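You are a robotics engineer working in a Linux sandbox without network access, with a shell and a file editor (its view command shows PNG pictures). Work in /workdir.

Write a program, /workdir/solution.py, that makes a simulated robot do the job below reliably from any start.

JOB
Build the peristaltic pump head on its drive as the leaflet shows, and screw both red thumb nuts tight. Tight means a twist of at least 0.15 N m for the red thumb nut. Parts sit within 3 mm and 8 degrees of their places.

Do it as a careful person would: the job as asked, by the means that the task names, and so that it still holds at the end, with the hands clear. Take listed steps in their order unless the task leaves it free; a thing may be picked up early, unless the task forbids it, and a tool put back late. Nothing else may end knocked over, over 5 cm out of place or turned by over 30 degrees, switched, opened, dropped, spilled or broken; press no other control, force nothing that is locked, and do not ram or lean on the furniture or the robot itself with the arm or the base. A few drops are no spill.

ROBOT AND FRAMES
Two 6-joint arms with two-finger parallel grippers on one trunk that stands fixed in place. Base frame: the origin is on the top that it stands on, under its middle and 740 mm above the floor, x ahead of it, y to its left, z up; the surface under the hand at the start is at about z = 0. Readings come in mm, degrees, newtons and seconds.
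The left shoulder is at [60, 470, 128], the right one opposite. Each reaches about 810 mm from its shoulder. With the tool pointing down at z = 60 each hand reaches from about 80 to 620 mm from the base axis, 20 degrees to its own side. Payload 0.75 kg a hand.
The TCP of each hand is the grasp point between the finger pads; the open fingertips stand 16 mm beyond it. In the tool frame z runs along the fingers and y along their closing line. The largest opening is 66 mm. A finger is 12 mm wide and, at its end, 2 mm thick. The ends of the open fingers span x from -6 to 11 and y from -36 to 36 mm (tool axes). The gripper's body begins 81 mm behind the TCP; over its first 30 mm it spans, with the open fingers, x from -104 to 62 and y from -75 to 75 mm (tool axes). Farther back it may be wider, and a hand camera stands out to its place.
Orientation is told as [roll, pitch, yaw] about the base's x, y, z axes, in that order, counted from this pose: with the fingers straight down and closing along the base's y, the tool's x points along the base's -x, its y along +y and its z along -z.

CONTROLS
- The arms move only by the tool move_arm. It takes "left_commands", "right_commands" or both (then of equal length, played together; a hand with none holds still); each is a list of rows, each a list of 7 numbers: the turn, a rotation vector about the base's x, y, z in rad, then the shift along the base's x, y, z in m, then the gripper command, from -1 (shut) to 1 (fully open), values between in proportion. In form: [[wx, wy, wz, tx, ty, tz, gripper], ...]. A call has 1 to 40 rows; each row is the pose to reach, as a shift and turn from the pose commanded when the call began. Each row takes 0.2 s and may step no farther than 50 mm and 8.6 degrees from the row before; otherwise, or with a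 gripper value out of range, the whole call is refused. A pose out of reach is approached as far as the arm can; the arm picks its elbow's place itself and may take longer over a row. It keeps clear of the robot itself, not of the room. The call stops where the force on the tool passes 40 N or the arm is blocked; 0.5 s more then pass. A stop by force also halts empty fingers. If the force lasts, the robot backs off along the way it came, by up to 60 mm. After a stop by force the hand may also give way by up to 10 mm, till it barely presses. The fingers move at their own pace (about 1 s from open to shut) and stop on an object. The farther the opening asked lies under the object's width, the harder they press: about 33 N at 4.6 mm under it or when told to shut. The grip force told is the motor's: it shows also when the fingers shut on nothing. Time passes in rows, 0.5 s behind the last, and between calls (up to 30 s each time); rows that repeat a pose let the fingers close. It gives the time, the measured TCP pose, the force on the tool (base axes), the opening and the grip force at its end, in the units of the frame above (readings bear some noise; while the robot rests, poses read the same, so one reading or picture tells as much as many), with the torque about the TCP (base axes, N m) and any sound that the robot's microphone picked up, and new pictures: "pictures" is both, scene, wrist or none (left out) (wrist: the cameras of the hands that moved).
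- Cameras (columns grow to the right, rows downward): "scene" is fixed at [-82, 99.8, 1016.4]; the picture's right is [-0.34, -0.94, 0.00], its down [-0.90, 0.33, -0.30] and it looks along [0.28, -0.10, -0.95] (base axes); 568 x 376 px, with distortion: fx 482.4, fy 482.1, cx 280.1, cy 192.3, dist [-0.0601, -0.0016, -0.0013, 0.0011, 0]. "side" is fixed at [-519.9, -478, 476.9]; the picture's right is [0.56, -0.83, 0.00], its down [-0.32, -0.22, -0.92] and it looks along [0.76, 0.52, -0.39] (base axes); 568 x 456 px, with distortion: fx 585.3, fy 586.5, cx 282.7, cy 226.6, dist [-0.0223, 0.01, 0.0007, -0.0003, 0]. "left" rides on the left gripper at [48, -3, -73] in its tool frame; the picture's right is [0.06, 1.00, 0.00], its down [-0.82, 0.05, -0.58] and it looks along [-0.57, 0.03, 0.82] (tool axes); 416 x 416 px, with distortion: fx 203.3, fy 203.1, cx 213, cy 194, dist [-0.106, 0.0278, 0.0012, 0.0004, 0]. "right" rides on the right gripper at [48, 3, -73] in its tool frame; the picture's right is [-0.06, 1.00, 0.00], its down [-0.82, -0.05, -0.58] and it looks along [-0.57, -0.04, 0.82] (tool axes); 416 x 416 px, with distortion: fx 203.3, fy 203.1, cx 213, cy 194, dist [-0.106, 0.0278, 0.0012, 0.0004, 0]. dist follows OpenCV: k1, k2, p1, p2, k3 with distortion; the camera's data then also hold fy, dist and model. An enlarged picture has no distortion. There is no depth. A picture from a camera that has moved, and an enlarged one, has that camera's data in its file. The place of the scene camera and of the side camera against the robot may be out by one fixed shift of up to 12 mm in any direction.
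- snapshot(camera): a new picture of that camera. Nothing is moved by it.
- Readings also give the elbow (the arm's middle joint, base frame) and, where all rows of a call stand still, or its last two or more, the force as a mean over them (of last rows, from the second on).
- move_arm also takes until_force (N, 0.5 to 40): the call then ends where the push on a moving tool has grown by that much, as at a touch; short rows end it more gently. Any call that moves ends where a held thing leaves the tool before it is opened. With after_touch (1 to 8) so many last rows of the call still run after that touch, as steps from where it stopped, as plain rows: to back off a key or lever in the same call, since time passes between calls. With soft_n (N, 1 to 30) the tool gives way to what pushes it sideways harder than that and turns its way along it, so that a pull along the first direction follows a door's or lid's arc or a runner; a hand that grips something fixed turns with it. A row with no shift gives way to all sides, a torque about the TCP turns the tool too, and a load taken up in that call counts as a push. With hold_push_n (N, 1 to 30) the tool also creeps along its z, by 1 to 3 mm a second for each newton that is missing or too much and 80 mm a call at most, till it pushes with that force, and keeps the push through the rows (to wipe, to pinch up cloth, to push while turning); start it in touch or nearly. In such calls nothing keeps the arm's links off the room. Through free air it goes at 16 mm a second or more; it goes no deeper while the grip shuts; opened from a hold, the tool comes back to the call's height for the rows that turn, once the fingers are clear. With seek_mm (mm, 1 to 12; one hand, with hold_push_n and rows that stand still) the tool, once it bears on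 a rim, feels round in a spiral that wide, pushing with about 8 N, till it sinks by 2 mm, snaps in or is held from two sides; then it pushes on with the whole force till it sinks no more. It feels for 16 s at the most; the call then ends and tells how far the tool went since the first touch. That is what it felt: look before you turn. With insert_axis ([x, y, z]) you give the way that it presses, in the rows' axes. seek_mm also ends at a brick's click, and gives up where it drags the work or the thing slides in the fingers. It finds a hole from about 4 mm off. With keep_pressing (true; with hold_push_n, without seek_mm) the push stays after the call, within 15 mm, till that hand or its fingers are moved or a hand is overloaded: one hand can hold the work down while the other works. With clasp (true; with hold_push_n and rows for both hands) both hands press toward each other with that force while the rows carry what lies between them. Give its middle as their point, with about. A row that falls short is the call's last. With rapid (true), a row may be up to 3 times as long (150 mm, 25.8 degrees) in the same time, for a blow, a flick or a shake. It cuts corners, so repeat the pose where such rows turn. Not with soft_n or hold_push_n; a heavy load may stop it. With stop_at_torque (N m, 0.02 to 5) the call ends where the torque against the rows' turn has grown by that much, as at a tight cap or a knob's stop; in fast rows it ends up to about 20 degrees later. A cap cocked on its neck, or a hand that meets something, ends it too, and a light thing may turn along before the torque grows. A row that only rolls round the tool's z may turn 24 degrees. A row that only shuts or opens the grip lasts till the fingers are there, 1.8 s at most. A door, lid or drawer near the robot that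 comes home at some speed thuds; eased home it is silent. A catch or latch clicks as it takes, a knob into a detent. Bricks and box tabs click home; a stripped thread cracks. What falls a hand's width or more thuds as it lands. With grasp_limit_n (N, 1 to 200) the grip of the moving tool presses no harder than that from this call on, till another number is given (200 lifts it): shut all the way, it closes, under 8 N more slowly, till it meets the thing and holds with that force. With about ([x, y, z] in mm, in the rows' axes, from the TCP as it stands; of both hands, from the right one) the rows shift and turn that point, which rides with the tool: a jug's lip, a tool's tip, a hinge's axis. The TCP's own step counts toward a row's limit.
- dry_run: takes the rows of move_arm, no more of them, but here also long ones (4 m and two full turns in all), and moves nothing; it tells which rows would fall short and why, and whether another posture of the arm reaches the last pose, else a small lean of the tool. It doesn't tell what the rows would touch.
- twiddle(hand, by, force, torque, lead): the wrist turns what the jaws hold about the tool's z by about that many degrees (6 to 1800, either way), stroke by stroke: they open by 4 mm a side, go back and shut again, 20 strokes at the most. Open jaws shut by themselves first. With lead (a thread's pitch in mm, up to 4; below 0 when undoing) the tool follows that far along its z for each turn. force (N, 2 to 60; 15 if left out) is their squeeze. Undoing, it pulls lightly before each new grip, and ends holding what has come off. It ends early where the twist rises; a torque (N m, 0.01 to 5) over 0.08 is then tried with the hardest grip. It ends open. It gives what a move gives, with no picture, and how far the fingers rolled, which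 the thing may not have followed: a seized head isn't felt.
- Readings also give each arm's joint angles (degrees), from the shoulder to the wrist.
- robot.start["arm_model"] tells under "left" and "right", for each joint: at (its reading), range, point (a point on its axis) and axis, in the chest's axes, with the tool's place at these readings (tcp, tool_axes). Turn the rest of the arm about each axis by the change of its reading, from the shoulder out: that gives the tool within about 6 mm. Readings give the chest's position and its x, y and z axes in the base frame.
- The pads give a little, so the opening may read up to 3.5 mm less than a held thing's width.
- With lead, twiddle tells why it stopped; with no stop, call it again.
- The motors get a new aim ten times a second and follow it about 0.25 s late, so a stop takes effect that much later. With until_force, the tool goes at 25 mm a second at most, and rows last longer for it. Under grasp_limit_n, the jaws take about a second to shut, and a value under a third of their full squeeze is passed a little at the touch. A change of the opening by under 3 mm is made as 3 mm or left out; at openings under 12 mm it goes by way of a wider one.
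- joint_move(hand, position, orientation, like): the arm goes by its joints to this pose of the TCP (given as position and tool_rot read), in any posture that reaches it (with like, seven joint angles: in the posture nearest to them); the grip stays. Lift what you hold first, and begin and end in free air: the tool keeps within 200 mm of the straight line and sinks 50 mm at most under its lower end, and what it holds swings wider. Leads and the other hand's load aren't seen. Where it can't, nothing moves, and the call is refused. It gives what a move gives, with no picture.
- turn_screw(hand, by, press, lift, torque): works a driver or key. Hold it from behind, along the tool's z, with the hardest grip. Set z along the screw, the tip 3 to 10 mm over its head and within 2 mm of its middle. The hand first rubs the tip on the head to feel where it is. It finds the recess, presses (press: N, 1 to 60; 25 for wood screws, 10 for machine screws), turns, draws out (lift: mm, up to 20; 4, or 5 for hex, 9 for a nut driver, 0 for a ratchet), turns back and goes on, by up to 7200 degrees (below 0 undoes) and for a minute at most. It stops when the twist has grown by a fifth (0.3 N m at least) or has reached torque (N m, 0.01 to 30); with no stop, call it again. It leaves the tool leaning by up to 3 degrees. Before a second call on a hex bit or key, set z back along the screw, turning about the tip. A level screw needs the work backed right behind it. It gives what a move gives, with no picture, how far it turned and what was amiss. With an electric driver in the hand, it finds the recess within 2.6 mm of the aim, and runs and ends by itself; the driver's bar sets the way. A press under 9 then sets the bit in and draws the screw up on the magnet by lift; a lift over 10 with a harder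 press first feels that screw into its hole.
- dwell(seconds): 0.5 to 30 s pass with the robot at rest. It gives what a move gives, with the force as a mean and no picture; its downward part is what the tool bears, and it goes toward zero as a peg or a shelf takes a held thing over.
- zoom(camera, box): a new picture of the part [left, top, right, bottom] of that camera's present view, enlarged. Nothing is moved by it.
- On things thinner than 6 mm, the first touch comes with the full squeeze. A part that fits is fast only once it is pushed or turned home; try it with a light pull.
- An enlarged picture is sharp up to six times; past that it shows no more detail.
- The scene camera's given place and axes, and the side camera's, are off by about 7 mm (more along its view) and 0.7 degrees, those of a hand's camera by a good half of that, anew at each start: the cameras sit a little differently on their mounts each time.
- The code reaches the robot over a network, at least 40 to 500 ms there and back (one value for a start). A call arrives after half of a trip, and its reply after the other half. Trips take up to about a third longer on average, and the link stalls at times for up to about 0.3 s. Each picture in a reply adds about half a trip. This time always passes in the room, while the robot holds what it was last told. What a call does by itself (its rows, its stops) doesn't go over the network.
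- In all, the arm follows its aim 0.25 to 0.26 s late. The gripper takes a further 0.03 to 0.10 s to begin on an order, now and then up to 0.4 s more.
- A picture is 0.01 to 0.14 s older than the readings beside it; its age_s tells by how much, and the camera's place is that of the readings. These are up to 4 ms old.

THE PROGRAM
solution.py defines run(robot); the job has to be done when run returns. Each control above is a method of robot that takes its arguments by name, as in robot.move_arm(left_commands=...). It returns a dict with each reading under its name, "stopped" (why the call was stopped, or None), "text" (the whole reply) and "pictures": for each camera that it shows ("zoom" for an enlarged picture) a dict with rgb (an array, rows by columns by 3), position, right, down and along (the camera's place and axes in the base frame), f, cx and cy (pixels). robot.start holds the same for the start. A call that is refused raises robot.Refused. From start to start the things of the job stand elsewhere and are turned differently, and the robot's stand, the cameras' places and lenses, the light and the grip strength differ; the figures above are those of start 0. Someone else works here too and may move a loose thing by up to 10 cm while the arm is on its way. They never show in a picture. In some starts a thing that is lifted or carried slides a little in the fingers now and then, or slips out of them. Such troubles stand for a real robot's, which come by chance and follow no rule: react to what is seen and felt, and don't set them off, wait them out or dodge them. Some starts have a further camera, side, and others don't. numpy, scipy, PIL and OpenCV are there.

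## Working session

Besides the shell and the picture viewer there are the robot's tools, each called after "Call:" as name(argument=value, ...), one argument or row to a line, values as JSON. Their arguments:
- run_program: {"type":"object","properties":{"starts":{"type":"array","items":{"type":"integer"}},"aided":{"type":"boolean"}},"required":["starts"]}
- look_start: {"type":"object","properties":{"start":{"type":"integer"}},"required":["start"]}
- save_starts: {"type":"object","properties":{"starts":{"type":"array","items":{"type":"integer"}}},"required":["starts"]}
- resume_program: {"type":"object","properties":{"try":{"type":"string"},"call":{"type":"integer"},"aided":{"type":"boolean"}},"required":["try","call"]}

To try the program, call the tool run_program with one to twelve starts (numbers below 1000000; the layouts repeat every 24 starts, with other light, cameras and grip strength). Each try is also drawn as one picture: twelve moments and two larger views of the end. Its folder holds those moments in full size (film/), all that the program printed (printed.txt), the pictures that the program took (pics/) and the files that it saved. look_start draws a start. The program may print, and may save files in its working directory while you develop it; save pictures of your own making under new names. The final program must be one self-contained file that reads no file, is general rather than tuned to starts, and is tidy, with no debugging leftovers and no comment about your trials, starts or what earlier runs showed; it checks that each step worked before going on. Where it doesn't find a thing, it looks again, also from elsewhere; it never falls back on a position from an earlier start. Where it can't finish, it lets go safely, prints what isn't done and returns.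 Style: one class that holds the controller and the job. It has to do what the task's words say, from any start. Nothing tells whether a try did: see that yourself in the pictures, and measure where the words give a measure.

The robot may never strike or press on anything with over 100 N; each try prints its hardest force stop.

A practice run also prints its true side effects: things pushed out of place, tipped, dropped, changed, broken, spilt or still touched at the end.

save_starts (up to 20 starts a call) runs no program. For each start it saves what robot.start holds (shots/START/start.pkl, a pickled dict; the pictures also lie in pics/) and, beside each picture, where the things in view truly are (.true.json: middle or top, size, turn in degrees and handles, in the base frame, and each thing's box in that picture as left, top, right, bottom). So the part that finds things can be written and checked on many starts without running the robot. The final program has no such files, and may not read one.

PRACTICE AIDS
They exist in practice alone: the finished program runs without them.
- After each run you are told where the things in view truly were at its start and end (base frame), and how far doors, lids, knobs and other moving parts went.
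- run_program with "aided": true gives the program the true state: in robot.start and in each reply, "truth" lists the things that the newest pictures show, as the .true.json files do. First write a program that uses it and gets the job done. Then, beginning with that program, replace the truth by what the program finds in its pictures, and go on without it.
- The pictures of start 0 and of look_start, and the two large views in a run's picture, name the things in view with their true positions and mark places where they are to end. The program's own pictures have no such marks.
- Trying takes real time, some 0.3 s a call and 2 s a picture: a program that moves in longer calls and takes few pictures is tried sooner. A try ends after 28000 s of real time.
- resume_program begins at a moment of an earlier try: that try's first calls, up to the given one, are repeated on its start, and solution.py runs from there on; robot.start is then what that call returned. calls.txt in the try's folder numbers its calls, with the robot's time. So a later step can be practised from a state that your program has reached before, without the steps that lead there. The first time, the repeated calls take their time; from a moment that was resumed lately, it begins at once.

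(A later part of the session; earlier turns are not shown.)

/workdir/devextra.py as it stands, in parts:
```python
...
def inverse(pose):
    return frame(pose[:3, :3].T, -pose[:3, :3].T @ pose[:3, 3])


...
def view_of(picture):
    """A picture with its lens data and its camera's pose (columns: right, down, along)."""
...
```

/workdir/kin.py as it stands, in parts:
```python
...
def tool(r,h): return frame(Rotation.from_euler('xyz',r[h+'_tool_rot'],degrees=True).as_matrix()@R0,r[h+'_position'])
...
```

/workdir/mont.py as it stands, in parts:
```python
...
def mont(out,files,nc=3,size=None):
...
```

```bash
cd /workdir && cat devlib.py devextra.py kin.py geo.py mont.py; cat solution.py | tail -80
```

```text
import numpy as np, pickle, time
from scipy.spatial.transform import Rotation as Rot
R0=np.diag([-1.,1.,-1.])
def rot_of(rpy): return Rot.from_euler('xyz',rpy,degrees=True).as_matrix()@R0
class Dev:
    def __init__(s,robot):
        s.r=robot; s.last=robot.start; s.log=[]; s.grip={'left':1.,'right':1.}
        s.truth=robot.start.get('truth'); s.rec('start',robot.start)
    def rec(s,tag,r,**k):
        s.log.append(dict(tag=tag,r=r,**k))
        if 'left_position' in r: s.last=r
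        return r
    def save(s): pickle.dump(s.log,open('log.pkl','wb'))
    def pose(s,h): return np.array(s.last[h+'_position']),rot_of(s.last[h+'_tool_rot'])
    def rel(s,h,d,w=(0,0,0),step=40,hold=0,g=None,tag='move',**k):
        d=np.array(d,float);w=np.array(w,float)
        if g is not None: s.grip[h]=g
        n=int(max(1,np.ceil(np.linalg.norm(d)/step),np.ceil(np.degrees(np.linalg.norm(w))/8)))
        rows=[list(w*i/n)+list(d*i/n/1000)+[s.grip[h]] for i in range(1,n+1)]
        rows+= [rows[-1]]*hold
        return s.rec(tag,s.r.move_arm(**{h+'_commands':rows},**k),hand=h,d=d,w=w)
    def go(s,h,p,rpy,**k):
        p0,Rm=s.pose(h)
        R=rot_of(rpy) if np.ndim(rpy)==1 else rpy
        return s.rel(h,np.array(p)-p0,Rot.from_matrix(R@Rm.T).as_rotvec(),**k)
    def zoom(s,cam,c,k,tag='zoom'):
        W=416/k/2
        x=min(max(c[0],W),416-W);y=min(max(c[1],W),416-W)
        return s.rec(tag,s.r.zoom(camera=cam,box=[x-W,y-W,x+W,y+W]),hand=cam,at=s.last)
    def snap(s,cam,tag='snap'):
        return s.rec(tag,s.r.snapshot(camera=cam),hand=cam,at=s.last)
"""Builds the peristaltic pump head on its drive and tightens both thumb nuts."""

from types import SimpleNamespace

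import cv2
import numpy as np
from scipy.ndimage import gaussian_filter1d
from scipy.spatial.transform import Rotation

UP = np.array([0.0, 0.0, 1.0])


# ---------------------------------------------------------------- frames and cameras

def frame(rot=None, pos=(0.0, 0.0, 0.0)):
    """A 4 x 4 pose from a rotation matrix and a position."""
    pose = np.eye(4)
    if rot is not None:
        pose[:3, :3] = rot
    pose[:3, 3] = pos
    return pose


def turn(vector):
    return Rotation.from_rotvec(vector).as_matrix()


def turn_of(rot):
    return Rotation.from_matrix(rot).as_rotvec()


def about_z(degrees):
    return turn([0.0, 0.0, np.radians(degrees)])


def inverse(pose):
    return frame(pose[:3, :3].T, -pose[:3, :3].T @ pose[:3, 3])


def carry(pose, points):
    return np.asarray(points, float) @ pose[:3, :3].T + pose[:3, 3]


def yaw_of(pose):
    return np.degrees(np.arctan2(pose[1, 0] - pose[0, 1], pose[0, 0] + pose[1, 1]))


def tilt_of(pose):
    return np.degrees(np.arccos(np.clip(pose[2, 2], -1.0, 1.0)))


def wrap(angle, period=360.0):
    return (angle + period / 2) % period - period / 2


def unit(vector):
    vector = np.asarray(vector, float)
    return vector / (np.linalg.norm(vector, axis=-1, keepdims=True) + 1e-12)


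def view_of(picture):
    """A picture with its lens data and its camera's pose (columns: right, down, along)."""
    axes = np.column_stack([picture["right"], picture["down"], picture["along"]])
    left, _, right = np.linalg.svd(axes)
    dist = picture.get("dist")
    return SimpleNamespace(
        rgb=np.asarray(picture["rgb"]), pose=frame(left @ right, picture["position"]),
        focal=np.array([picture["f"], picture.get("fy") or picture["f"]], float),
        centre=np.array([picture["cx"], picture["cy"]], float),
        dist=np.zeros(5) if dist is None else np.asarray(dist, float))


def project(view, points):
    """Pixels of points; those behind or far beside the camera land far outside the picture."""
    local = (np.asarray(points, float) - view.pose[:3, 3]) @ view.pose[:3, :3]
    depth = np.maximum(local[..., 2], 1e-3)
    x, y = np.clip(local[..., 0] / depth, -3, 3), np.clip(local[..., 1] / depth, -3, 3)
    k1, k2, p1, p2, k3 = view.dist
    r2 = np.minimum(x * x + y * y, 2.5)
    radial = 1 + r2 * (k1 + r2 * (k2 + r2 * k3))
    bent = np.stack([x * radial + 2 * p1 * x * y + p2 * (r2 + 2 * x * x),
                     y * radial + p1 * (r2 + 2 * y * y) + 2 * p2 * x * y], axis=-1)
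    return bent * view.focal + view.centre


def rays(view, pixels):
    """Unit directions of the sight lines through pixels."""
    matrix = np.array([[view.focal[0], 0, view.centre[0]], [0, view.focal[1], view.centre[1]], [0, 0, 1]])
    flat = cv2.undistortPoints(np.asarray(pixels, float).reshape(-1, 1, 2), matrix, view.dist).reshape(-1, 2)
    return unit(np.column_stack([flat, np.ones(len(flat))]) @ view.pose[:3, :3].T)


def on_level(view, pixels, height):
    """Where the sight lines through pixels meet a level plane."""
    ways = rays(view, pixels)
    return view.pose[:3, 3] + ways * ((height - view.pose[2, 3]) / np.minimum(ways[:, 2], -1e-3))[:, None]


def in_picture(view, pixels, margin=0.0):
    rows, columns = view.rgb.shape[:2]
    return ((pixels[..., 0] > margin) & (pixels[..., 0] < columns - 1 - margin)
            & (pixels[..., 1] > margin) & (pixels[..., 1] < rows - 1 - margin))


# ---------------------------------------------------------------- shapes
# A shape is a set of edge samples, each with the normals of the two faces that meet there,
# plus the round walls whose outline depends on the viewpoint, and solids that hide things.
# An edge's tint is the colour direction in which the part stands out from its surroundings.

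ANY, BLUE, RED, BRASS, DARK, LIGHT, GREY = range(7)
TINTS = np.array([[0, 0, 0], [0, -1, 1], [1, -1, 0], [1, 0, -1], [-0.3, -0.5, -0.2], [1, 0, 0], [2, -2, 0]], float)


def new_shape():
    return SimpleNamespace(edges=[], walls=[], solids=[], hollows=[])


def add_edge(shape, points, along, normal_a, normal_b, tint, crease):
    count = len(points)
    columns = [np.broadcast_to(np.asarray(v, float), (count, 3)) for v in (points, along, normal_a, normal_b)]
    shape.edges.append(np.column_stack(columns + [np.full(count, tint), np.full(count, float(crease))]))


def add_ring(shape, centre, before, corner, after, tint, crease=False, span=(0.0, 360.0)):
    """The circular edge at one corner (r, z) of a turned profile that has its material on the left."""
    count = int((24 if corner[0] < 6 else 56 if corner[0] < 15 else 112) * (span[1] - span[0]) / 360)
    angle = np.radians(span[0] + (np.arange(count) + 0.5) * (span[1] - span[0]) / count)
    out = np.column_stack([np.cos(angle), np.sin(angle), np.zeros(count)])
    normals = []
    for start, end in ((before, corner), (corner, after)):
        step = unit(np.subtract(end, start))
        normals.append(out * step[1] - UP * step[0])
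    add_edge(shape, out * corner[0] + [centre[0], centre[1], corner[1]], np.cross(UP, out), *normals, tint, crease)


def add_line(shape, start, end, normal_a, normal_b, tint, crease=False, pitch=2.0):
    start, end = np.asarray(start, float), np.asarray(end, float)
    count = int(max(4, round(np.linalg.norm(end - start) / pitch)))
    share = ((np.arange(count) + 0.5) / count)[:, None]
    add_edge(shape, start + share * (end - start), unit(end - start), normal_a, normal_b, tint, crease)


def add_turned(shape, centre, profile, tint, creases=(), bare=()):
    """An upright turned solid; its profile (r, z) runs from the bottom outward, up and back inward."""
    for i in range(1, len(profile) - 1):
        if i not in bare:
            add_ring(shape, centre, *profile[i - 1:i + 2], tint, i in creases)
    for (r0, z0), (r1, z1) in zip(profile, profile[1:]):
        if z1 > z0:
            shape.solids.append(("cone", centre[0], centre[1], r0, r1, z0, z1))
            if r0 == r1 and z1 - z0 > 3:
                shape.walls.append((centre[0], centre[1], r0, z0, z1, tint))


def add_pin(shape, centre, radius, foot, top, chamfer):
    profile = [(0, foot), (radius, foot), (radius, top - chamfer), (radius - chamfer, top), (0, top)]
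    add_turned(shape, centre, profile, ANY, creases=(2, 3), bare=(1,))


def add_bore(shape, centre, radius, sink, top, tint=ANY):
    """The mouth of a countersunk hole."""
    profile = [(radius + 2 * sink, top), (radius + sink, top), (radius, top - sink), (radius, top - 2 * sink)]
    add_ring(shape, centre, *profile[1:], tint, True)
    shape.hollows.append(("cone", centre[0], centre[1], radius, radius + sink, top - sink, top + 1e-3))


def inside(solids, points, grow=0.0):
    x, y, z = points[..., 0], points[..., 1], points[..., 2]
    hit = np.zeros(x.shape, bool)
    for kind, a, b, c, d, z0, z1 in solids:
        level = (z > z0 - grow) & (z < z1 + grow)
        if kind == "box":
            hit |= level & (x > a - grow) & (x < b + grow) & (y > c - grow) & (y < d + grow)
        elif kind == "cone":
            hit |= level & (np.hypot(x - a, y - b) < c + (d - c) * np.clip((z - z0) / (z1 - z0), 0, 1) + grow)
        else:
            radius = np.hypot(x - a, y - b)
            hit |= level & (y > b) & (radius > c - grow) & (radius < d + grow)
    return hit


def outline(shape, eye):
    """Edge samples for an eye in the shape's frame: place, direction, outward normal, tint, and which count."""
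    table = np.vstack(shape.edges)
    points, along, normal_a, normal_b = (table[:, i:i + 3] for i in (0, 3, 6, 9))
    sight = unit(eye - points)
    front_a, front_b = (normal_a * sight).sum(1), (normal_b * sight).sum(1)
    contour = front_a * front_b < 0
    counts = contour | ((table[:, 13] > 0) & (front_a > 0) & (front_b > 0))
    parts = [(points, along, normal_a + normal_b, np.where(contour, table[:, 12], ANY), counts)]
    for x, y, radius, z0, z1, tint in shape.walls:
        toward = eye[:2] - (x, y)
        spread = np.arccos(min(1.0, radius / (np.linalg.norm(toward) + 1e-9)))
        for angle in np.arctan2(toward[1], toward[0]) + np.array([spread, -spread]):
            out = np.array([np.cos(angle), np.sin(angle), 0.0])
            heights = np.linspace(z0, z1, 12)[1:-1]
            each = np.ones((10, 1))
            parts.append((out * radius + [x, y, 0] + heights[:, None] * UP, each * UP, each * out,
                          np.full(10, tint), np.full(10, spread > 0.5)))
    points, along, out, tint, counts = (np.concatenate(column) for column in zip(*parts))
    return points, along, out, tint.astype(int), counts


SIGHT_STEPS = np.concatenate([np.arange(0.7, 12, 1.0), np.arange(12, 90, 2.0)])


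def hidden(shape, pose, points, eye, screens):
    """Which of a shape's points are hidden by itself or by screens, (shape, pose, margin) each."""
    path = points[:, None] + unit(eye - points)[:, None] * SIGHT_STEPS[:, None]
    blocked = (inside(shape.solids, path, -0.03) & ~inside(shape.hollows, path, 0.03)).any(1)
    for other, place, margin in screens:
        blocked |= inside(other.solids, carry(inverse(place) @ pose, path), margin).any(1)
    return blocked


# ---------------------------------------------------------------- fitting shapes to pictures

def find_edges(view, pixels, normals, tints, reach):
    """Distance along each normal to the likeliest edge within reach, and that edge's strength."""
    steps = np.arange(-reach - 3, reach + 4, dtype=float)
    sideways = np.column_stack([-normals[:, 1], normals[:, 0]])
    profile = 0.0
    for shift in (-1.2, 0.0, 1.2):
        spots = (pixels[:, None] + steps[:, None] * normals[:, None] + shift * sideways[:, None]).astype(np.float32)
        profile = profile + cv2.remap(view.rgb.astype(np.float32), spots[..., 0], spots[..., 1],
                                      cv2.INTER_LINEAR, borderMode=cv2.BORDER_REPLICATE) / 3
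    slopes = []
    for values in (np.log(profile + 14.0), profile):
        rise = -gaussian_filter1d(values, 0.9, axis=1, order=1, mode="nearest")
        tinted = np.einsum("nmc,nc->nm", rise, TINTS[tints])
        slopes.append(np.where((tints == ANY)[:, None], np.sqrt((rise ** 2).mean(2)), np.maximum(tinted, 0)))
    relative, plain = slopes
    peak = np.zeros(relative.shape, bool)
    peak[:, 3:-3] = (relative[:, 3:-3] >= relative[:, 2:-4]) & (relative[:, 3:-3] > relative[:, 4:-2])
    best = np.argmax(peak * np.sqrt(relative) * np.exp(-0.5 * (steps / (reach + 0.5)) ** 2), axis=1)
    each = np.arange(len(best))
    window = np.clip(best[:, None] + np.arange(-2, 3), 0, len(steps) - 1)
    mass = plain[each[:, None], window]
    mass = np.maximum(mass - 0.4 * mass.max(1, keepdims=True), 0) + 1e-9
    return (mass * steps[window]).sum(1) / mass.sum(1), relative[each, best] * peak[each, best]


def match_edges(shape, pose, view, reach, screens=()):
    """Pair the shape's visible edge samples with edges in a picture, within reach (mm)."""
    eye = carry(inverse(pose), view.pose[:3, 3])
    points, along, out, tints, counts = outline(shape, eye)
    index = np.flatnonzero(counts & in_picture(view, project(view, carry(pose, points)), 5))
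    index = index[~hidden(shape, pose, points[index], eye, screens)]
    if len(index) < 3:
        return None
    points, along, out, tints = points[index], along[index], out[index], tints[index]
    pixels = project(view, carry(pose, points))
    tangent = unit(project(view, carry(pose, points + 0.1 * along)) - pixels)
    normals = np.column_stack([tangent[:, 1], -tangent[:, 0]])
    normals *= np.where(((project(view, carry(pose, points + 0.1 * out)) - pixels) * normals).sum(1) < 0, -1, 1)[:, None]
    scale = view.focal[0] / np.median(np.linalg.norm(points - eye, axis=1))
    reach = int(np.clip(round(reach * scale), 2, 60))
    offsets, strength = find_edges(view, pixels, normals, tints, reach)
    return SimpleNamespace(view=view, index=index, points=points, normals=normals, reach=reach, tints=tints,
                           spots=pixels + offsets[:, None] * normals,
                           weight=np.clip((strength - 0.008) / 0.03, 0, 1))


def misses(match, pose):
    return ((project(match.view, carry(pose, match.points)) - match.spots) * match.normals).sum(1)


def nudged(pose, step):
    return frame(turn(step[3:]) @ pose[:3, :3], pose[:3, 3] + step[:3])


def fit_shape(shape, guess, views, reaches, spread, screens=()):
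    """Fit a shape's pose to pictures, narrowing the search through reaches (mm).

    spread tells how well the guess is known: mm along, then degrees about, the three axes.
    The result's share is the part of the visible outline that lies on an edge in the pictures.
    """
    pose = guess.copy()
    prior = 1 / np.concatenate([spread[:3], np.radians(spread[3:])])
    probes = np.diag([0.01] * 3 + [1e-4] * 3)
    matches, firmness = [], np.diag(prior ** 2)
    for reach in reaches:
        matches = [m for m in (match_edges(shape, pose, view, reach, screens) for view in views) if m]
        if not matches:
            return SimpleNamespace(pose=guess, share=0.0, count=0, error=np.array(spread, float), matches=[])
        for narrowing in (0.6, 0.4, 0.25, 0.2):
            drift = np.concatenate([pose[:3, 3] - guess[:3, 3], turn_of(pose[:3, :3] @ guess[:3, :3].T)])
            firmness, pull = np.diag(prior ** 2), -prior ** 2 * drift
< truncated lines 320-352 >
....array(m['point'])[k]+[0,0,128]; s.ax=unit(np.array(m['axis'])[k])
        A=np.array(m['tool_axes']).T; u,_,v=np.linalg.svd(A); s.T=frame(u@v,np.array(m['tcp'])+[0,0,128])
    def fk(s,q):
        G=np.eye(4); P=[];A=[]
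        for p,a,d in zip(s.pt,s.ax,q-s.at):
            P.append(carry(G,p));A.append(G[:3,:3]@a); Q=turn(a*d); G=G@frame(Q,p-Q@p)
        T=G@s.T; P=np.array(P);A=np.array(A)
        s.P=P;s.A=A
        return T,np.vstack([np.cross(A,T[:3,3]-P).T,A.T])
    def ik(s,T,q):
        for i in range(8):
            X,J=s.fk(q); q=q+np.linalg.solve(J,np.r_[T[:3,3]-X[:3,3],turn_of(T[:3,:3]@X[:3,:3].T)])
        return q
def joints(r,h): return np.radians(r[h+'_joint angles'])[[0,1,3,4,5,6]]
from geo import *
R0=np.diag([-1.,1.,-1.])
def tool(r,h): return frame(Rotation.from_euler('xyz',r[h+'_tool_rot'],degrees=True).as_matrix()@R0,r[h+'_position'])
class Kin:
    def __init__(s,start,h):
        m=start['arm_model'][h]; k=[0,1,3,4,5,6]
        s.at=np.radians(m['at'])[k]; s.pt=np.array(m['point'])[k]+[0,0,128]; s.ax=unit(np.array(m['axis'])[k])
        A=np.array(m['tool_axes']).T; u,_,v=np.linalg.svd(A); s.T=frame(u@v,np.array(m['tcp'])+[0,0,128])
    def fk(s,q):
        G=np.eye(4); P=[];A=[]
        for p,a,d in zip(s.pt,s.ax,q-s.at):
            P.append(carry(G,p));A.append(G[:3,:3]@a); Q=turn(a*d); G=G@frame(Q,p-Q@p)
        T=G@s.T; P=np.array(P);A=np.array(A)
        s.P=P;s.A=A
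        return T,np.vstack([np.cross(A,T[:3,3]-P).T,A.T])
    def ik(s,T,q):
        for i in range(8):
            X,J=s.fk(q); q=q+np.linalg.solve(J,np.r_[T[:3,3]-X[:3,3],turn_of(T[:3,:3]@X[:3,:3].T)])
        return q
def joints(r,h): return np.radians(r[h+'_joint angles'])[[0,1,3,4,5,6]]
exec(open('/workdir/src/0_head.py').read()); exec(open('/workdir/src/a_vision.py').read())
import pickle
from mont import mont
from scipy.optimize import least_squares
np.set_printoptions(precision=2,suppress=True,linewidth=200)
def draw(view,fit,k=2,base=None):
    im=cv2.resize(view.rgb[...,::-1],None,fx=k,fy=k,interpolation=cv2.INTER_CUBIC) if base is None else base
    for m in fit.matches:
        if m.view is not view: continue
        u=project(view,carry(fit.pose,m.points)); ms=misses(m,fit.pose)
        for p,e,w in zip(u,ms,m.weight):
            c=(0,255,0) if abs(e)<1.3 and w>0.25 else (0,0,255)
            cv2.circle(im,(int(round((p[0]+.5)*k*4-2)),int(round((p[1]+.5)*k*4-2))),4,c,-1,cv2.LINE_AA,2)
    return im
def quad(r): return [(r,0),(0,r),(-r,0),(0,-r)]
def rotor(g):
    s=new_shape()
    R,h,c=g['R'],g['h'],g['c']
    add_turned(s,(0,0),[(0,0),(R-c,0),(R,c),(R,h-c),(R-c,h),(0,h)],BLUE,creases=(4,))
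    add_turned(s,(0,0),[(0,h),(g['hr'],h),(g['hr'],g['hz']),(0,g['hz'])],ANY,creases=(2,),bare=(1,))
    for p in quad(g['pr']): add_pin(s,p,g['r'],h,g['top'],g['pc'])
    a=g['sq']
    for k in range(4):
        Q=about_z(90*k); add_line(s,Q@[a,-4.5,g['hz']],Q@[a,4.5,g['hz']],UP,Q@[-1,0,0],ANY,True,1.0)
    return s
def plate(g):
    s=new_shape()
    R,h,c=g['R'],g['h'],g['c']
    add_turned(s,(0,0),[(0,0),(R-c,0),(R,c),(R,h-c),(R-c,h),(0,h)],BLUE,creases=(4,))
    for p in quad(g['pr']): add_bore(s,p,g['r'],g['sink'],h)
    add_bore(s,(0,0),g['r0'],g['sink'],h)
    return s
def roller(g):
    s=new_shape()
    R,h,c=g['R'],g['h'],g['c']
    add_turned(s,(0,0),[(0,0),(R-c,0),(R,c),(R,h-c),(R-c,h),(0,h)],LIGHT,creases=(3,4))
    add_bore(s,(0,0),g['r'],g['sink'],h)
    add_ring(s,(0,0),(g['r']+3,h),(g['r']+g['sink'],h),(g['r'],h-g['sink']),ANY,True)
    return s
def nut(g):
    s=new_shape()
    R,h=g['R'],g['h']
    add_turned(s,(0,0),[(0,0),(g['nr'],0),(g['nr'],g['nz']),(R,g['nz']),(R,h),(0,h)],RED,bare=(2,))
    add_bore(s,(0,0),g['r'],g['sink'],h)
    return s
def drive(g):
    s=new_shape(); z=g['z']
    x,y0,y1=g['x'],g['y0'],g['y1']
    add_line(s,(x,-50,z),(x,65,z),UP,(1,0,0),ANY,True); add_line(s,(-x,-50,z),(-x,65,z),UP,(-1,0,0),ANY,True)
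    add_line(s,(-60,y0,z),(60,y0,z),UP,(0,-1,0),ANY,True); add_line(s,(-60,y1,z),(60,y1,z),UP,(0,1,0),ANY,True)
    s.solids.append(('box',-x,x,y0,y1,0,z))
    cr,cz,cc=g['cr'],z+g['ch'],g['cc']
    add_turned(s,(0,0),[(0,z),(cr,z),(cr,cz-cc),(cr-cc,cz),(0,cz)],BRASS)
    a=g['sq']; sz=z+g['sz']
    s.solids.append(('box',-a,a,-a,a,cz,sz))
    for k in range(4):
        Q=about_z(90*k)
        add_line(s,Q@[a,a,cz+1],Q@[a,a,cz+19],Q@[1,0,0],Q@[0,1,0],ANY,True)
        add_line(s,Q@[a,-4,sz],Q@[a,4,sz],Q@[1,0,0],unit(Q@[1,0,.6]),ANY,True)
        add_line(s,Q@[a,-4,cz],Q@[a,4,cz],Q@[1,0,0],unit(Q@[1,0,1]),ANY,True)
    add_pin(s,(0,0),g['r'],sz+3,z+g['top'],g['pc'])
    add_pin(s,(0,g['sy']),g['r'],z,z+g['stop'],g['pc'])
    for sg in (-1,1): add_pin(s,(sg*g['dx'],g['dy']),g['dr'],z,z+g['dtop'],g['dc'])
    return s
def views(tag,runs=('005_start0','005_start24')):
    out=[]
    for r in runs:
        L=pickle.load(open(f'/workdir/runs/{r}/log.pkl','rb')); prev=None
        for e in L:
            if e['tag']==tag:
                v=view_of(e['r']['pictures']['zoom']); v.at=e['at']; v.hand=e['hand']; v.run=r
                if prev is not None and prev.at['t']==v.at['t']: out[-1].append(v)
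                else: out.append([v])
                prev=v
    return out
def recentre(v,pose,P,px):
    a=unit(carry(pose,P)-v.pose[:3,3]); b=rays(v,[px])[0]
    Q=turn(np.cross(a,b)); C=v.pose[:3,3]
    return frame(Q,C-Q@C)@pose
def calib(build,g,free,V,poses,iters=3,spread=(10,10,10,5,5,5),screens=lambda v:()):
    for it in range(iters):
        sh=build(g); fits=[fit_shape(sh,p,vs,[1,0.5,0.3],np.array(spread,float),screens(vs[0])) for p,vs in zip(poses,V)]
        poses=[f.pose for f in fits]
        def res(x):
            gg=dict(g); gg.update(zip(free,x)); s=build(gg); out=[]
            for i,f in enumerate(fits):
                p=nudged(f.pose,x[len(free)+6*i:len(free)+6*i+6]*[1,1,1,.01,.01,.01])
                for m in f.matches:
                    pts=outline(s,carry(inverse(p),m.view.pose[:3,3]))[0][m.index]
                    out.append(((project(m.view,carry(p,pts))-m.spots)*m.normals).sum(1)*np.sqrt(m.weight))
                out.append(x[len(free)+6*i:len(free)+6*i+6]*0.05)
            out.append((x[:len(free)]-[g[k] for k in free])*0.5)
            return np.concatenate(out)
        x=least_squares(res,np.r_[[g[k] for k in free],np.zeros(6*len(fits))],loss='cauchy',f_scale=0.5,diff_step=None,max_nfev=12).x
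        g=dict(g); g.update(zip(free,x))
        poses=[nudged(f.pose,x[len(free)+6*i:len(free)+6*i+6]*[1,1,1,.01,.01,.01]) for i,f in enumerate(fits)]
        print({k:round(float(g[k]),2) for k in free},np.array([f.share for f in fits]))
    return g,fits
def cen(v,kind):
    im=v.rgb.astype(float);R,G,B=im[...,0],im[...,1],im[...,2]
    m={'blue':(B>1.3*G)&(B>60),'red':(R>1.6*G)&(R>60),'white':(R>0.9*G)&(R>110),'brass':(R>1.5*B)&(G>1.3*B)&(R>70)}[kind]
    n,lab,st,ce=cv2.connectedComponentsWithStats(m.astype(np.uint8)); i=1+np.argmax(st[1:,4]); s=st[i]
    return np.array([s[0]+s[2]/2,s[1]+s[3]/2])
def ortho(v,pose,z,ext,k=4):
    xs=np.arange(ext[0],ext[1],1/k); ys=np.arange(ext[3],ext[2],-1/k)
    X,Y=np.meshgrid(xs,ys); u=project(v,carry(pose,np.stack([X,Y,0*X+z],-1))).astype(np.float32)
    im=cv2.remap(v.rgb[...,::-1],u[...,0],u[...,1],cv2.INTER_CUBIC)
    for x in range(int(ext[0]//10*10),int(ext[1]),10):
        for y in range(int(ext[2]//10*10),int(ext[3]),10):
            cv2.circle(im,(int((x-ext[0])*k),int((ext[3]-y)*k)),3 if x%50==0 and y%50==0 else 1,(0,255,255),-1)
    return im
def cassette(g):
    s=new_shape(); R,r,h,e,tw,tl=g['R'],g['ri'],g['h'],g['end'],g['tw'],g['tl']
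    for z,nz in ((h,1),(0,-1)):
        for span in ((0,74),(106,180)):
            pr=[(R,0),(R,h),(0,h)] if nz>0 else [(0,0),(R,0),(R,h)]
            add_ring(s,(0,0),*pr,DARK,nz>0,span)
        for sg in (-1,1):
            add_line(s,(sg*R,e,z),(sg*R,0,z),(0,0,nz),(sg,0,0),DARK,nz>0,pitch=abs(e)/18)
            add_line(s,(sg*tw,49,z),(sg*tw,70,z),(0,0,nz),(sg,0,0),DARK,nz>0)
            add_line(s,(sg*48,e,z),(sg*37,e,z),(0,0,nz),(0,-1,0),DARK,nz>0)
        add_line(s,(-9,tl,z),(9,tl,z),(0,0,nz),(0,1,0),DARK,nz>0)
    add_ring(s,(0,0),(R,h),(r,h),(r,0),ANY,True,(0,180))
    for sg in (-1,1):
        add_line(s,(sg*r,-30,h),(sg*r,0,h),UP,(-sg,0,0),ANY,True)
        add_line(s,(sg*R,e,1),(sg*R,e,25),(0,-1,0),(sg,0,0),DARK)
        s.solids.append(('box',*sorted((sg*r,sg*R)),e,0,0,h))
        s.solids.append(('box',*sorted((sg*29,sg*r)),e-14,0,10,20))
        add_bore(s,(sg*g['dx'],g['dy']),g['dr'],g['sink'],h)
    s.solids+= [('arc',0,0,r,R,0,h),('box',-tw,tw,40,tl,0,h)]
    add_bore(s,(0,g['sy']),g['sr'],g['sink'],h)
    return s
def drive(g):
    s=new_shape(); z=g['z']
    x,y0,y1,th=g['x'],g['y0'],g['y1'],g['th']
    for a,b,n in (((x,-50),(x,78),(1,0,0)),((-x,-50),(-x,78),(-1,0,0)),((-60,y0),(60,y0),(0,-1,0)),((-60,y1),(60,y1),(0,1,0))):
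        add_line(s,(*a,z),(*b,z),UP,n,ANY,True)
        add_line(s,(*a,z-th),(*b,z-th),UP,n,ANY,True)
    s.solids.append(('box',-x,x,y0,y1,0,z))
    cr,cz,cc=g['cr'],z+g['ch'],g['cc']
    add_turned(s,(0,0),[(0,z),(cr,z),(cr,cz-cc),(cr-cc,cz),(0,cz)],BRASS)
    a=g['sq']; sz=z+g['sz']; b=g['sq2']; tz=z+g['tz']
    s.solids.append(('box',-a,a,-a,a,cz,sz)); s.solids.append(('box',-b,b,-b,b,sz,tz))
    for k in range(4):
        Q=about_z(90*k); sl=unit([tz-sz,0,a-b])
        add_line(s,Q@[a,a,cz+1],Q@[a,a,cz+19],Q@[1,0,0],Q@[0,1,0],ANY,True)
        add_line(s,Q@[a,-4,sz],Q@[a,4,sz],Q@[1,0,0],Q@sl,ANY,True)
        add_line(s,Q@[b,-3,tz],Q@[b,3,tz],UP,Q@sl,ANY,True)
        add_line(s,Q@[a,-4,cz],Q@[a,4,cz],Q@[1,0,0],unit(Q@[1,0,1]),ANY,True)
    def pin(c,r,foot,top,cr,ch): add_turned(s,c,[(0,foot),(r,foot),(r,top-ch),(r-cr,top),(0,top)],ANY,creases=(3,),bare=(1,))
    pin((0,0),g['r'],tz,z+g['top'],g['pc'],g['pch'])
    pin((0,g['sy']),g['r'],z,z+g['stop'],g['pc'],g['pch'])
    for sg in (-1,1): pin((sg*g['dx'],g['dy']),g['dr'],z,z+g['dtop'],g['dc'],g['dc'])
    return s
import sys,cv2,numpy as np
def mont(out,files,nc=3,size=None):
    ims=[cv2.imread(f) if isinstance(f,str) else f for f in files]
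    if size: ims=[cv2.resize(i,size,interpolation=cv2.INTER_AREA) for i in ims]
    h=max(i.shape[0] for i in ims); w=max(i.shape[1] for i in ims)
    nr=(len(ims)+nc-1)//nc
    M=np.zeros((nr*h,nc*w,3),np.uint8)
    for k,i in enumerate(ims):
        M[(k//nc)*h:(k//nc)*h+i.shape[0],(k%nc)*w:(k%nc)*w+i.shape[1]]=i
        if isinstance(files[k],str): cv2.putText(M,files[k].split('/')[-1][:-4],((k%nc)*w+3,(k//nc)*h+14),0,0.45,(0,255,255),1)
    cv2.imwrite(out,M)
if __name__=='__main__':
    mont(sys.argv[1],sys.argv[3:],int(sys.argv[2]))
def blob(pic,kind,near):
    im=pic['rgb'].astype(float);R,G,B=im[...,0],im[...,1],im[...,2]
    m={'blue':(B>1.35*G)&(B>60),'red':(R>1.6*G)&(R>60),'white':(R>0.93*G)&(R>110),'brass':(R>1.5*B)&(G>1.3*B)&(R>70)}[kind]
    n,lab,st,ce=cv2.connectedComponentsWithStats(m.astype(np.uint8))
    c=[(np.linalg.norm(ce[i]-near),i) for i in range(1,n) if st[i,4]>40]
    if not c or min(c)[0]>50: return near
    s=st[min(c)[1]]
    return np.array([s[0]+s[2]/2,s[1]+s[3]/2])


def tool(r,h): return frame(Rotation.from_euler('xyz',r[h+'_tool_rot'],degrees=True).as_matrix()@R0,r[h+'_position'])
class Kin:
    def __init__(s,start,h):
        m=start['arm_model'][h]; k=[0,1,3,4,5,6]
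        s.at=np.radians(m['at'])[k]; s.pt=np.array(m['point'])[k]+[0,0,128]; s.ax=unit(np.array(m['axis'])[k])
        A=np.array(m['tool_axes']).T; u,_,v=np.linalg.svd(A); s.T=frame(u@v,np.array(m['tcp'])+[0,0,128])
    def fk(s,q):
        G=np.eye(4); P=[];A=[]
        for p,a,d in zip(s.pt,s.ax,q-s.at):
            P.append(carry(G,p));A.append(G[:3,:3]@a); Q=turn(a*d); G=G@frame(Q,p-Q@p)
        T=G@s.T; P=np.array(P);A=np.array(A)
        s.P=P;s.A=A
        return T,np.vstack([np.cross(A,T[:3,3]-P).T,A.T])
    def ik(s,T,q):
        for i in range(8):
            X,J=s.fk(q); q=q+np.linalg.solve(J,np.r_[T[:3,3]-X[:3,3],turn_of(T[:3,:3]@X[:3,:3].T)])
        return q
def joints(r,h): return np.radians(r[h+'_joint angles'])[[0,1,3,4,5,6]]
def run(robot):
    D=Dev(robot)
    T={}
    for t in robot.start['truth']: T.setdefault(t['name'],[]).append(t)
    D.go('left',[200,330,290],[0,0,0]); D.go('right',[200,-330,290],[0,0,0])
    for h in ('left','right'):
        for g in (1,0.2,-0.35,-1):
            D.rel(h,[0,0,0],g=g,hold=5,pictures='wrist',tag='fwide'); D.zoom(h,(213,205),2.2,tag='finger')
        D.rel(h,[0,0,0],g=1,hold=5)
    if 'side' in robot.start['pictures']:
        sv=view_of(robot.start['pictures']['side'])
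        for dy in (0,90):
            p=np.array([150,-170,170.]); a=np.degrees(np.arctan2(*(p-sv.pose[:3,3])[[1,0]]))
            D.go('right',p,[0,0,a+dy]); u=project(sv,p+[0,0,25])
            for W in (45,110):
                try: D.rec('sidefinger',robot.zoom(camera='side',box=[max(0,u[0]-W),max(0,u[1]-W*.8-(W-45)*.5),u[0]+W,u[1]+W*.8-(W-45)*.5]),at=D.last)
                except robot.Refused as e: print(e)
        D.go('right',[200,-330,290],[0,0,0])
    def views(h,c,kind,dist,k,yaws,name):
        c=np.array(c,float); sg=1 if h=='right' else -1
        b=np.degrees(np.arctan2(c[1]+470*sg,c[0]-60))
        if np.hypot(c[1]+470*sg,c[0]-60)>560: return
        for dy,ang in yaws:
            yaw=b+dy*sg
            R=rot_of([0,0,yaw]); a=np.radians(ang)
            cam=c+dist*(np.array([0,0,1])*np.cos(a)+R[:,0]*np.sin(a))
            p=cam-R@np.array([48,0,-73])
            if np.hypot(p[0],p[1])<110: continue
            if D.pose(h)[0][2]<170 and np.linalg.norm(D.pose(h)[0]-p)>150: D.rel(h,[0,0,80])
            D.go(h,p+[0,0,20],[0,0,yaw]); r=D.go(h,p,[0,0,yaw],pictures='wrist',tag='view_'+name)
            pic=r['pictures'][h]; u=proj(pic,c)
            if kind: u=blob(pic,kind,u)
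            for kk in k: D.zoom(h,u,kk,tag='zoom_'+name)
        D.rel(h,[0,0,210-D.pose(h)[0][2]])
    d=T['pump drive'][0]; sh=np.array(d['centre'])+about_z(d['yaw'])@[0,-14,12]
    ys=[(-65,30),(0,30),(65,30)]
    for h,sg in (('left',1),('right',-1)):
        views(h,sh,'brass',215,[2.2,5],ys,'drive')
        for name,kind,dist,k in (('rotor','blue',190,[4]),('rotor plate','blue',190,[4.5]),('tube cassette',None,220,[2.2])):
            c=T[name][0]['centre']
            if c[1]*sg>-130: views(h,c,kind,dist,k,ys,name.split()[-1])
        D.go(h,[200,330*sg,290],[0,0,0])
    c=np.array(T['rotor plate'][0]['centre']); h='right' if c[1]<0 else 'left'
    D.go(h,c+[-30,0,120],[0,0,0]); r=D.go(h,c+[-30,0,55],[0,0,0],pictures='wrist'); r=D.go(h,c+[-30,0,55],[0,0,0],pictures='wrist')
    u=blob(r['pictures'][h],'blue',proj(r['pictures'][h],c))
    K=Kin(robot.start,h); q=joints(D.last,h)
    for j,st in enumerate((.06,.2,.12,.12,.1,.12)):
        for i,sg in enumerate([1]*12+[-1]*24+[1]*12):
            A,_=K.fk(q); q=q.copy(); q[j]+=np.radians(sg*st); B,_=K.fk(q)
            D.rel(h,B[:3,3]-A[:3,3],turn_of(B[:3,:3]@A[:3,:3].T),tag='joint%d'%j)
            if i%6==5: D.zoom(h,u,3,tag='jz%d'%j)
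    D.save()
```

```bash
cd /workdir && ls runs/006_start1 runs/006_start1/pics | head -60; ls shots/0 shots/0/pics; python3 mont.py /tmp/m.png 2 start0/pics/000_scene.png start0/pics/000_side.png start0/pics/000_left.png start0/pics/000_right.png
```

```text
runs/006_start1:
calls.txt
film
film.png
log.pkl
pics
printed.txt
solution.py

runs/006_start1/pics:
000_left.json
000_left.png
000_right.json
000_right.png
000_scene.json
000_scene.png
000_side.json
000_side.png
003_left.json
003_left.png
005_zoom.json
005_zoom.png
006_left.json
006_left.png
007_zoom.json
007_zoom.png
008_left.json
008_left.png
010_zoom.json
010_zoom.png
011_left.json
011_left.png
012_zoom.json
012_zoom.png
015_right.json
015_right.png
016_zoom.json
016_zoom.png
017_right.json
017_right.png
018_zoom.json
018_zoom.png
020_right.json
020_right.png
021_zoom.json
021_zoom.png
022_right.json
022_right.png
024_zoom.json
024_zoom.png
028_zoom.json
028_zoom.png
029_zoom.json
029_zoom.png
031_zoom.json
031_zoom.png
032_zoom.json
032_zoom.png
036_left.json
036_left.png
shots/0:
pics
start.pkl

shots/0/pics:
000_left.json
000_left.png
000_left.true.json
000_right.json
000_right.png
000_right.true.json
000_scene.json
000_scene.png
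000_scene.true.json
000_side.json
000_side.png
000_side.true.json
```

View /tmp/m.png

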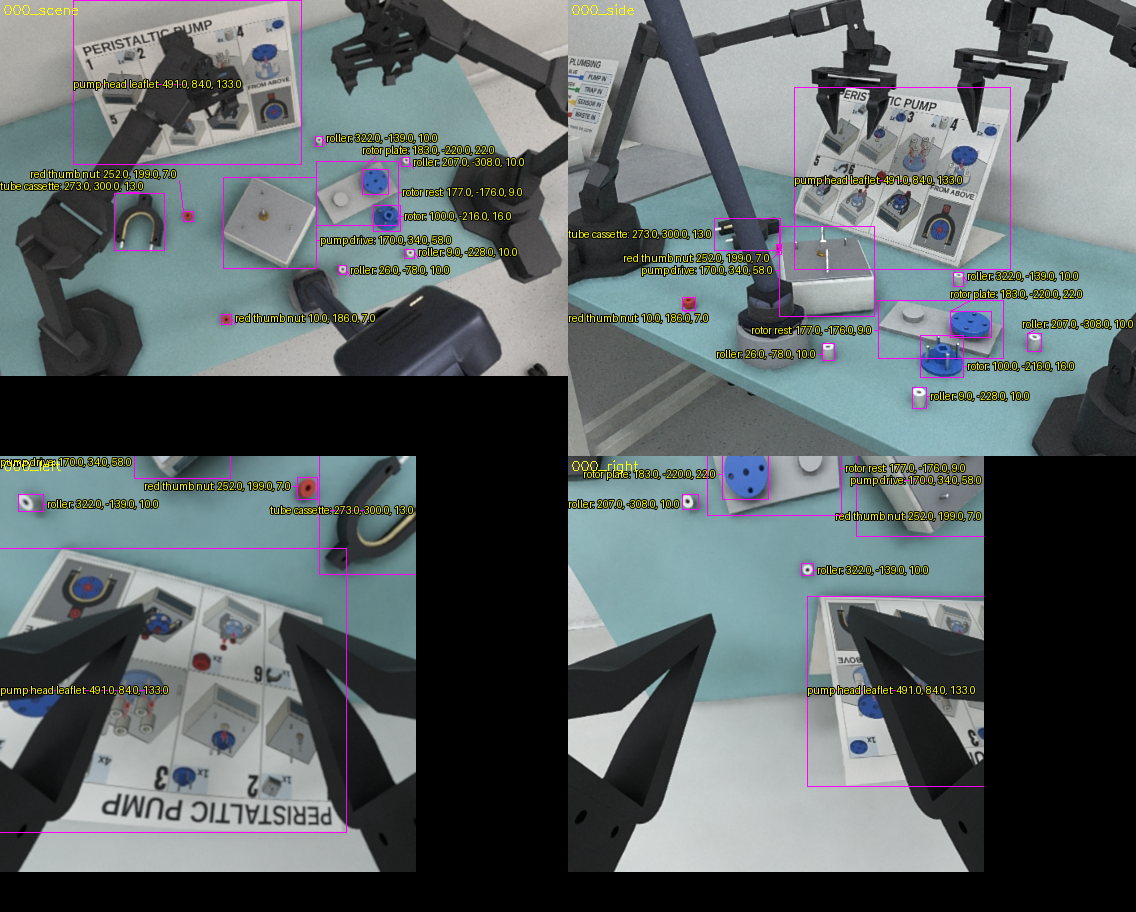

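```bash
cd /workdir && export OMP_NUM_THREADS=1 && cat > h1.py <<'E'
from geo import *
ims=[]
for run in ('006_start1','006_start6','006_start12'):
    L=pickle.load(open(f'runs/{run}/log.pkl','rb'))
    F=[e for e in L if e['tag']=='finger']
    for e in F[4:8]:
        ims.append(e['r']['pictures']['zoom']['rgb'][...,::-1].copy())
mont('/tmp/m.png',ims,4)
E
python3 h1.py
```

```text
(no output)
```

View /tmp/m.png

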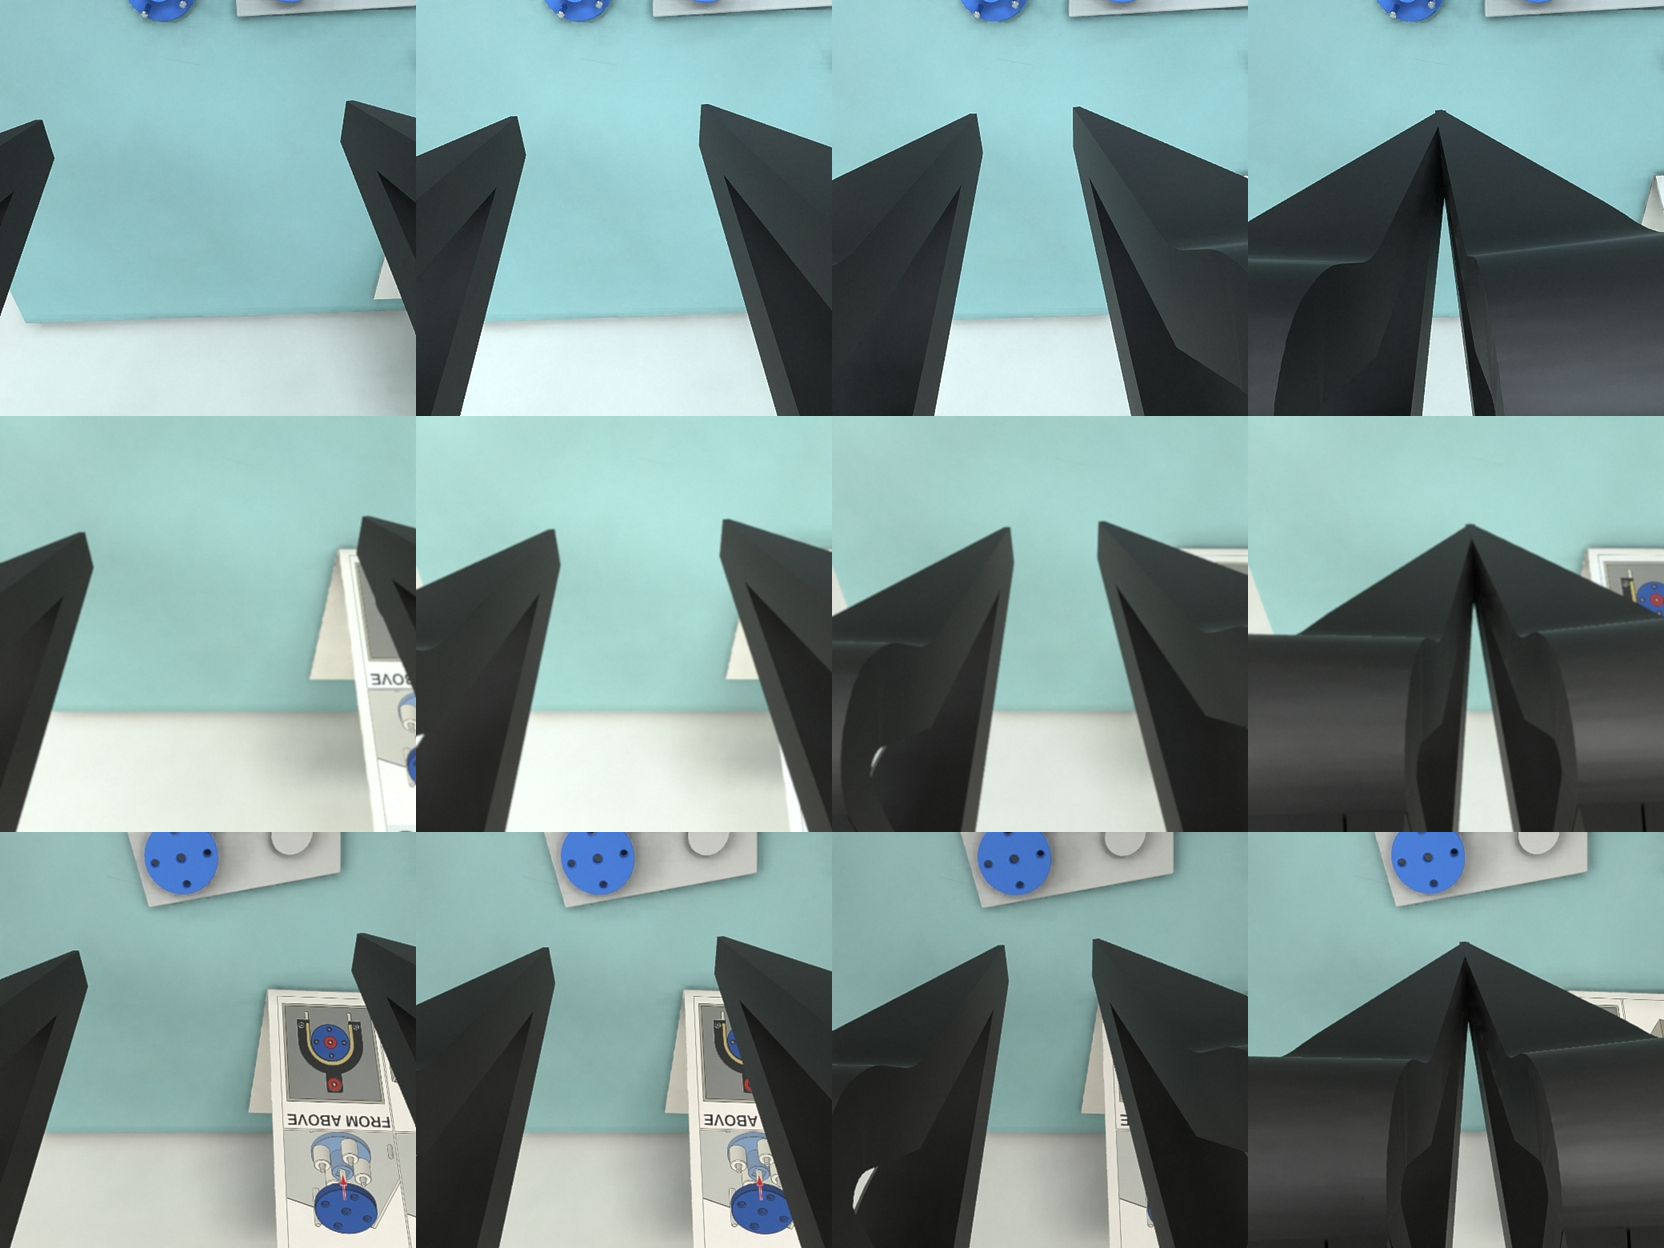

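```bash
cd /workdir && export OMP_NUM_THREADS=1 && cat > h2.py <<'E'
from kin import *
# triangulate finger silhouette corners across openings in start 6 right hand
L=pickle.load(open('runs/006_start6/log.pkl','rb'))
F=[e for e in L if e['tag']=='finger'][4:8]
W=[e for e in L if e['tag']=='fwide'][4:8]
def local(e,key):
    v=view_of(e['r']['pictures'][key]); at=e.get('at',e['r']); v.pose=inverse(tool(at,e['hand']))@v.pose; v.w=at[e['hand']+'_gripper_width']; return v
V=[local(e,'zoom') for e in F]
print([v.w for v in V], V[0].pose, V[0].focal, V[0].centre)
ims=[cv2.resize(local(e,'right').rgb[...,::-1],None,fx=2,fy=2,interpolation=cv2.INTER_CUBIC) for e in W[:2]]
ims+=[cv2.resize(v.rgb[...,::-1],None,fx=2,fy=2,interpolation=cv2.INTER_CUBIC) for v in V[:2]]
ims=[np.clip(255*(i/255.)**0.6,0,255).astype(np.uint8) for i in ims]
mont('/tmp/m.png',ims,2)
E
python3 h2.py
```

```text
[66.1, 39.9, 20.9, 0.0] [[ -0.06  -0.82  -0.57  47.89]
 [  1.    -0.05  -0.03   4.16]
 [  0.    -0.58   0.82 -73.22]
 [  0.     0.     0.     1.  ]] [426.3 426.3] [208.1 183.2]
```

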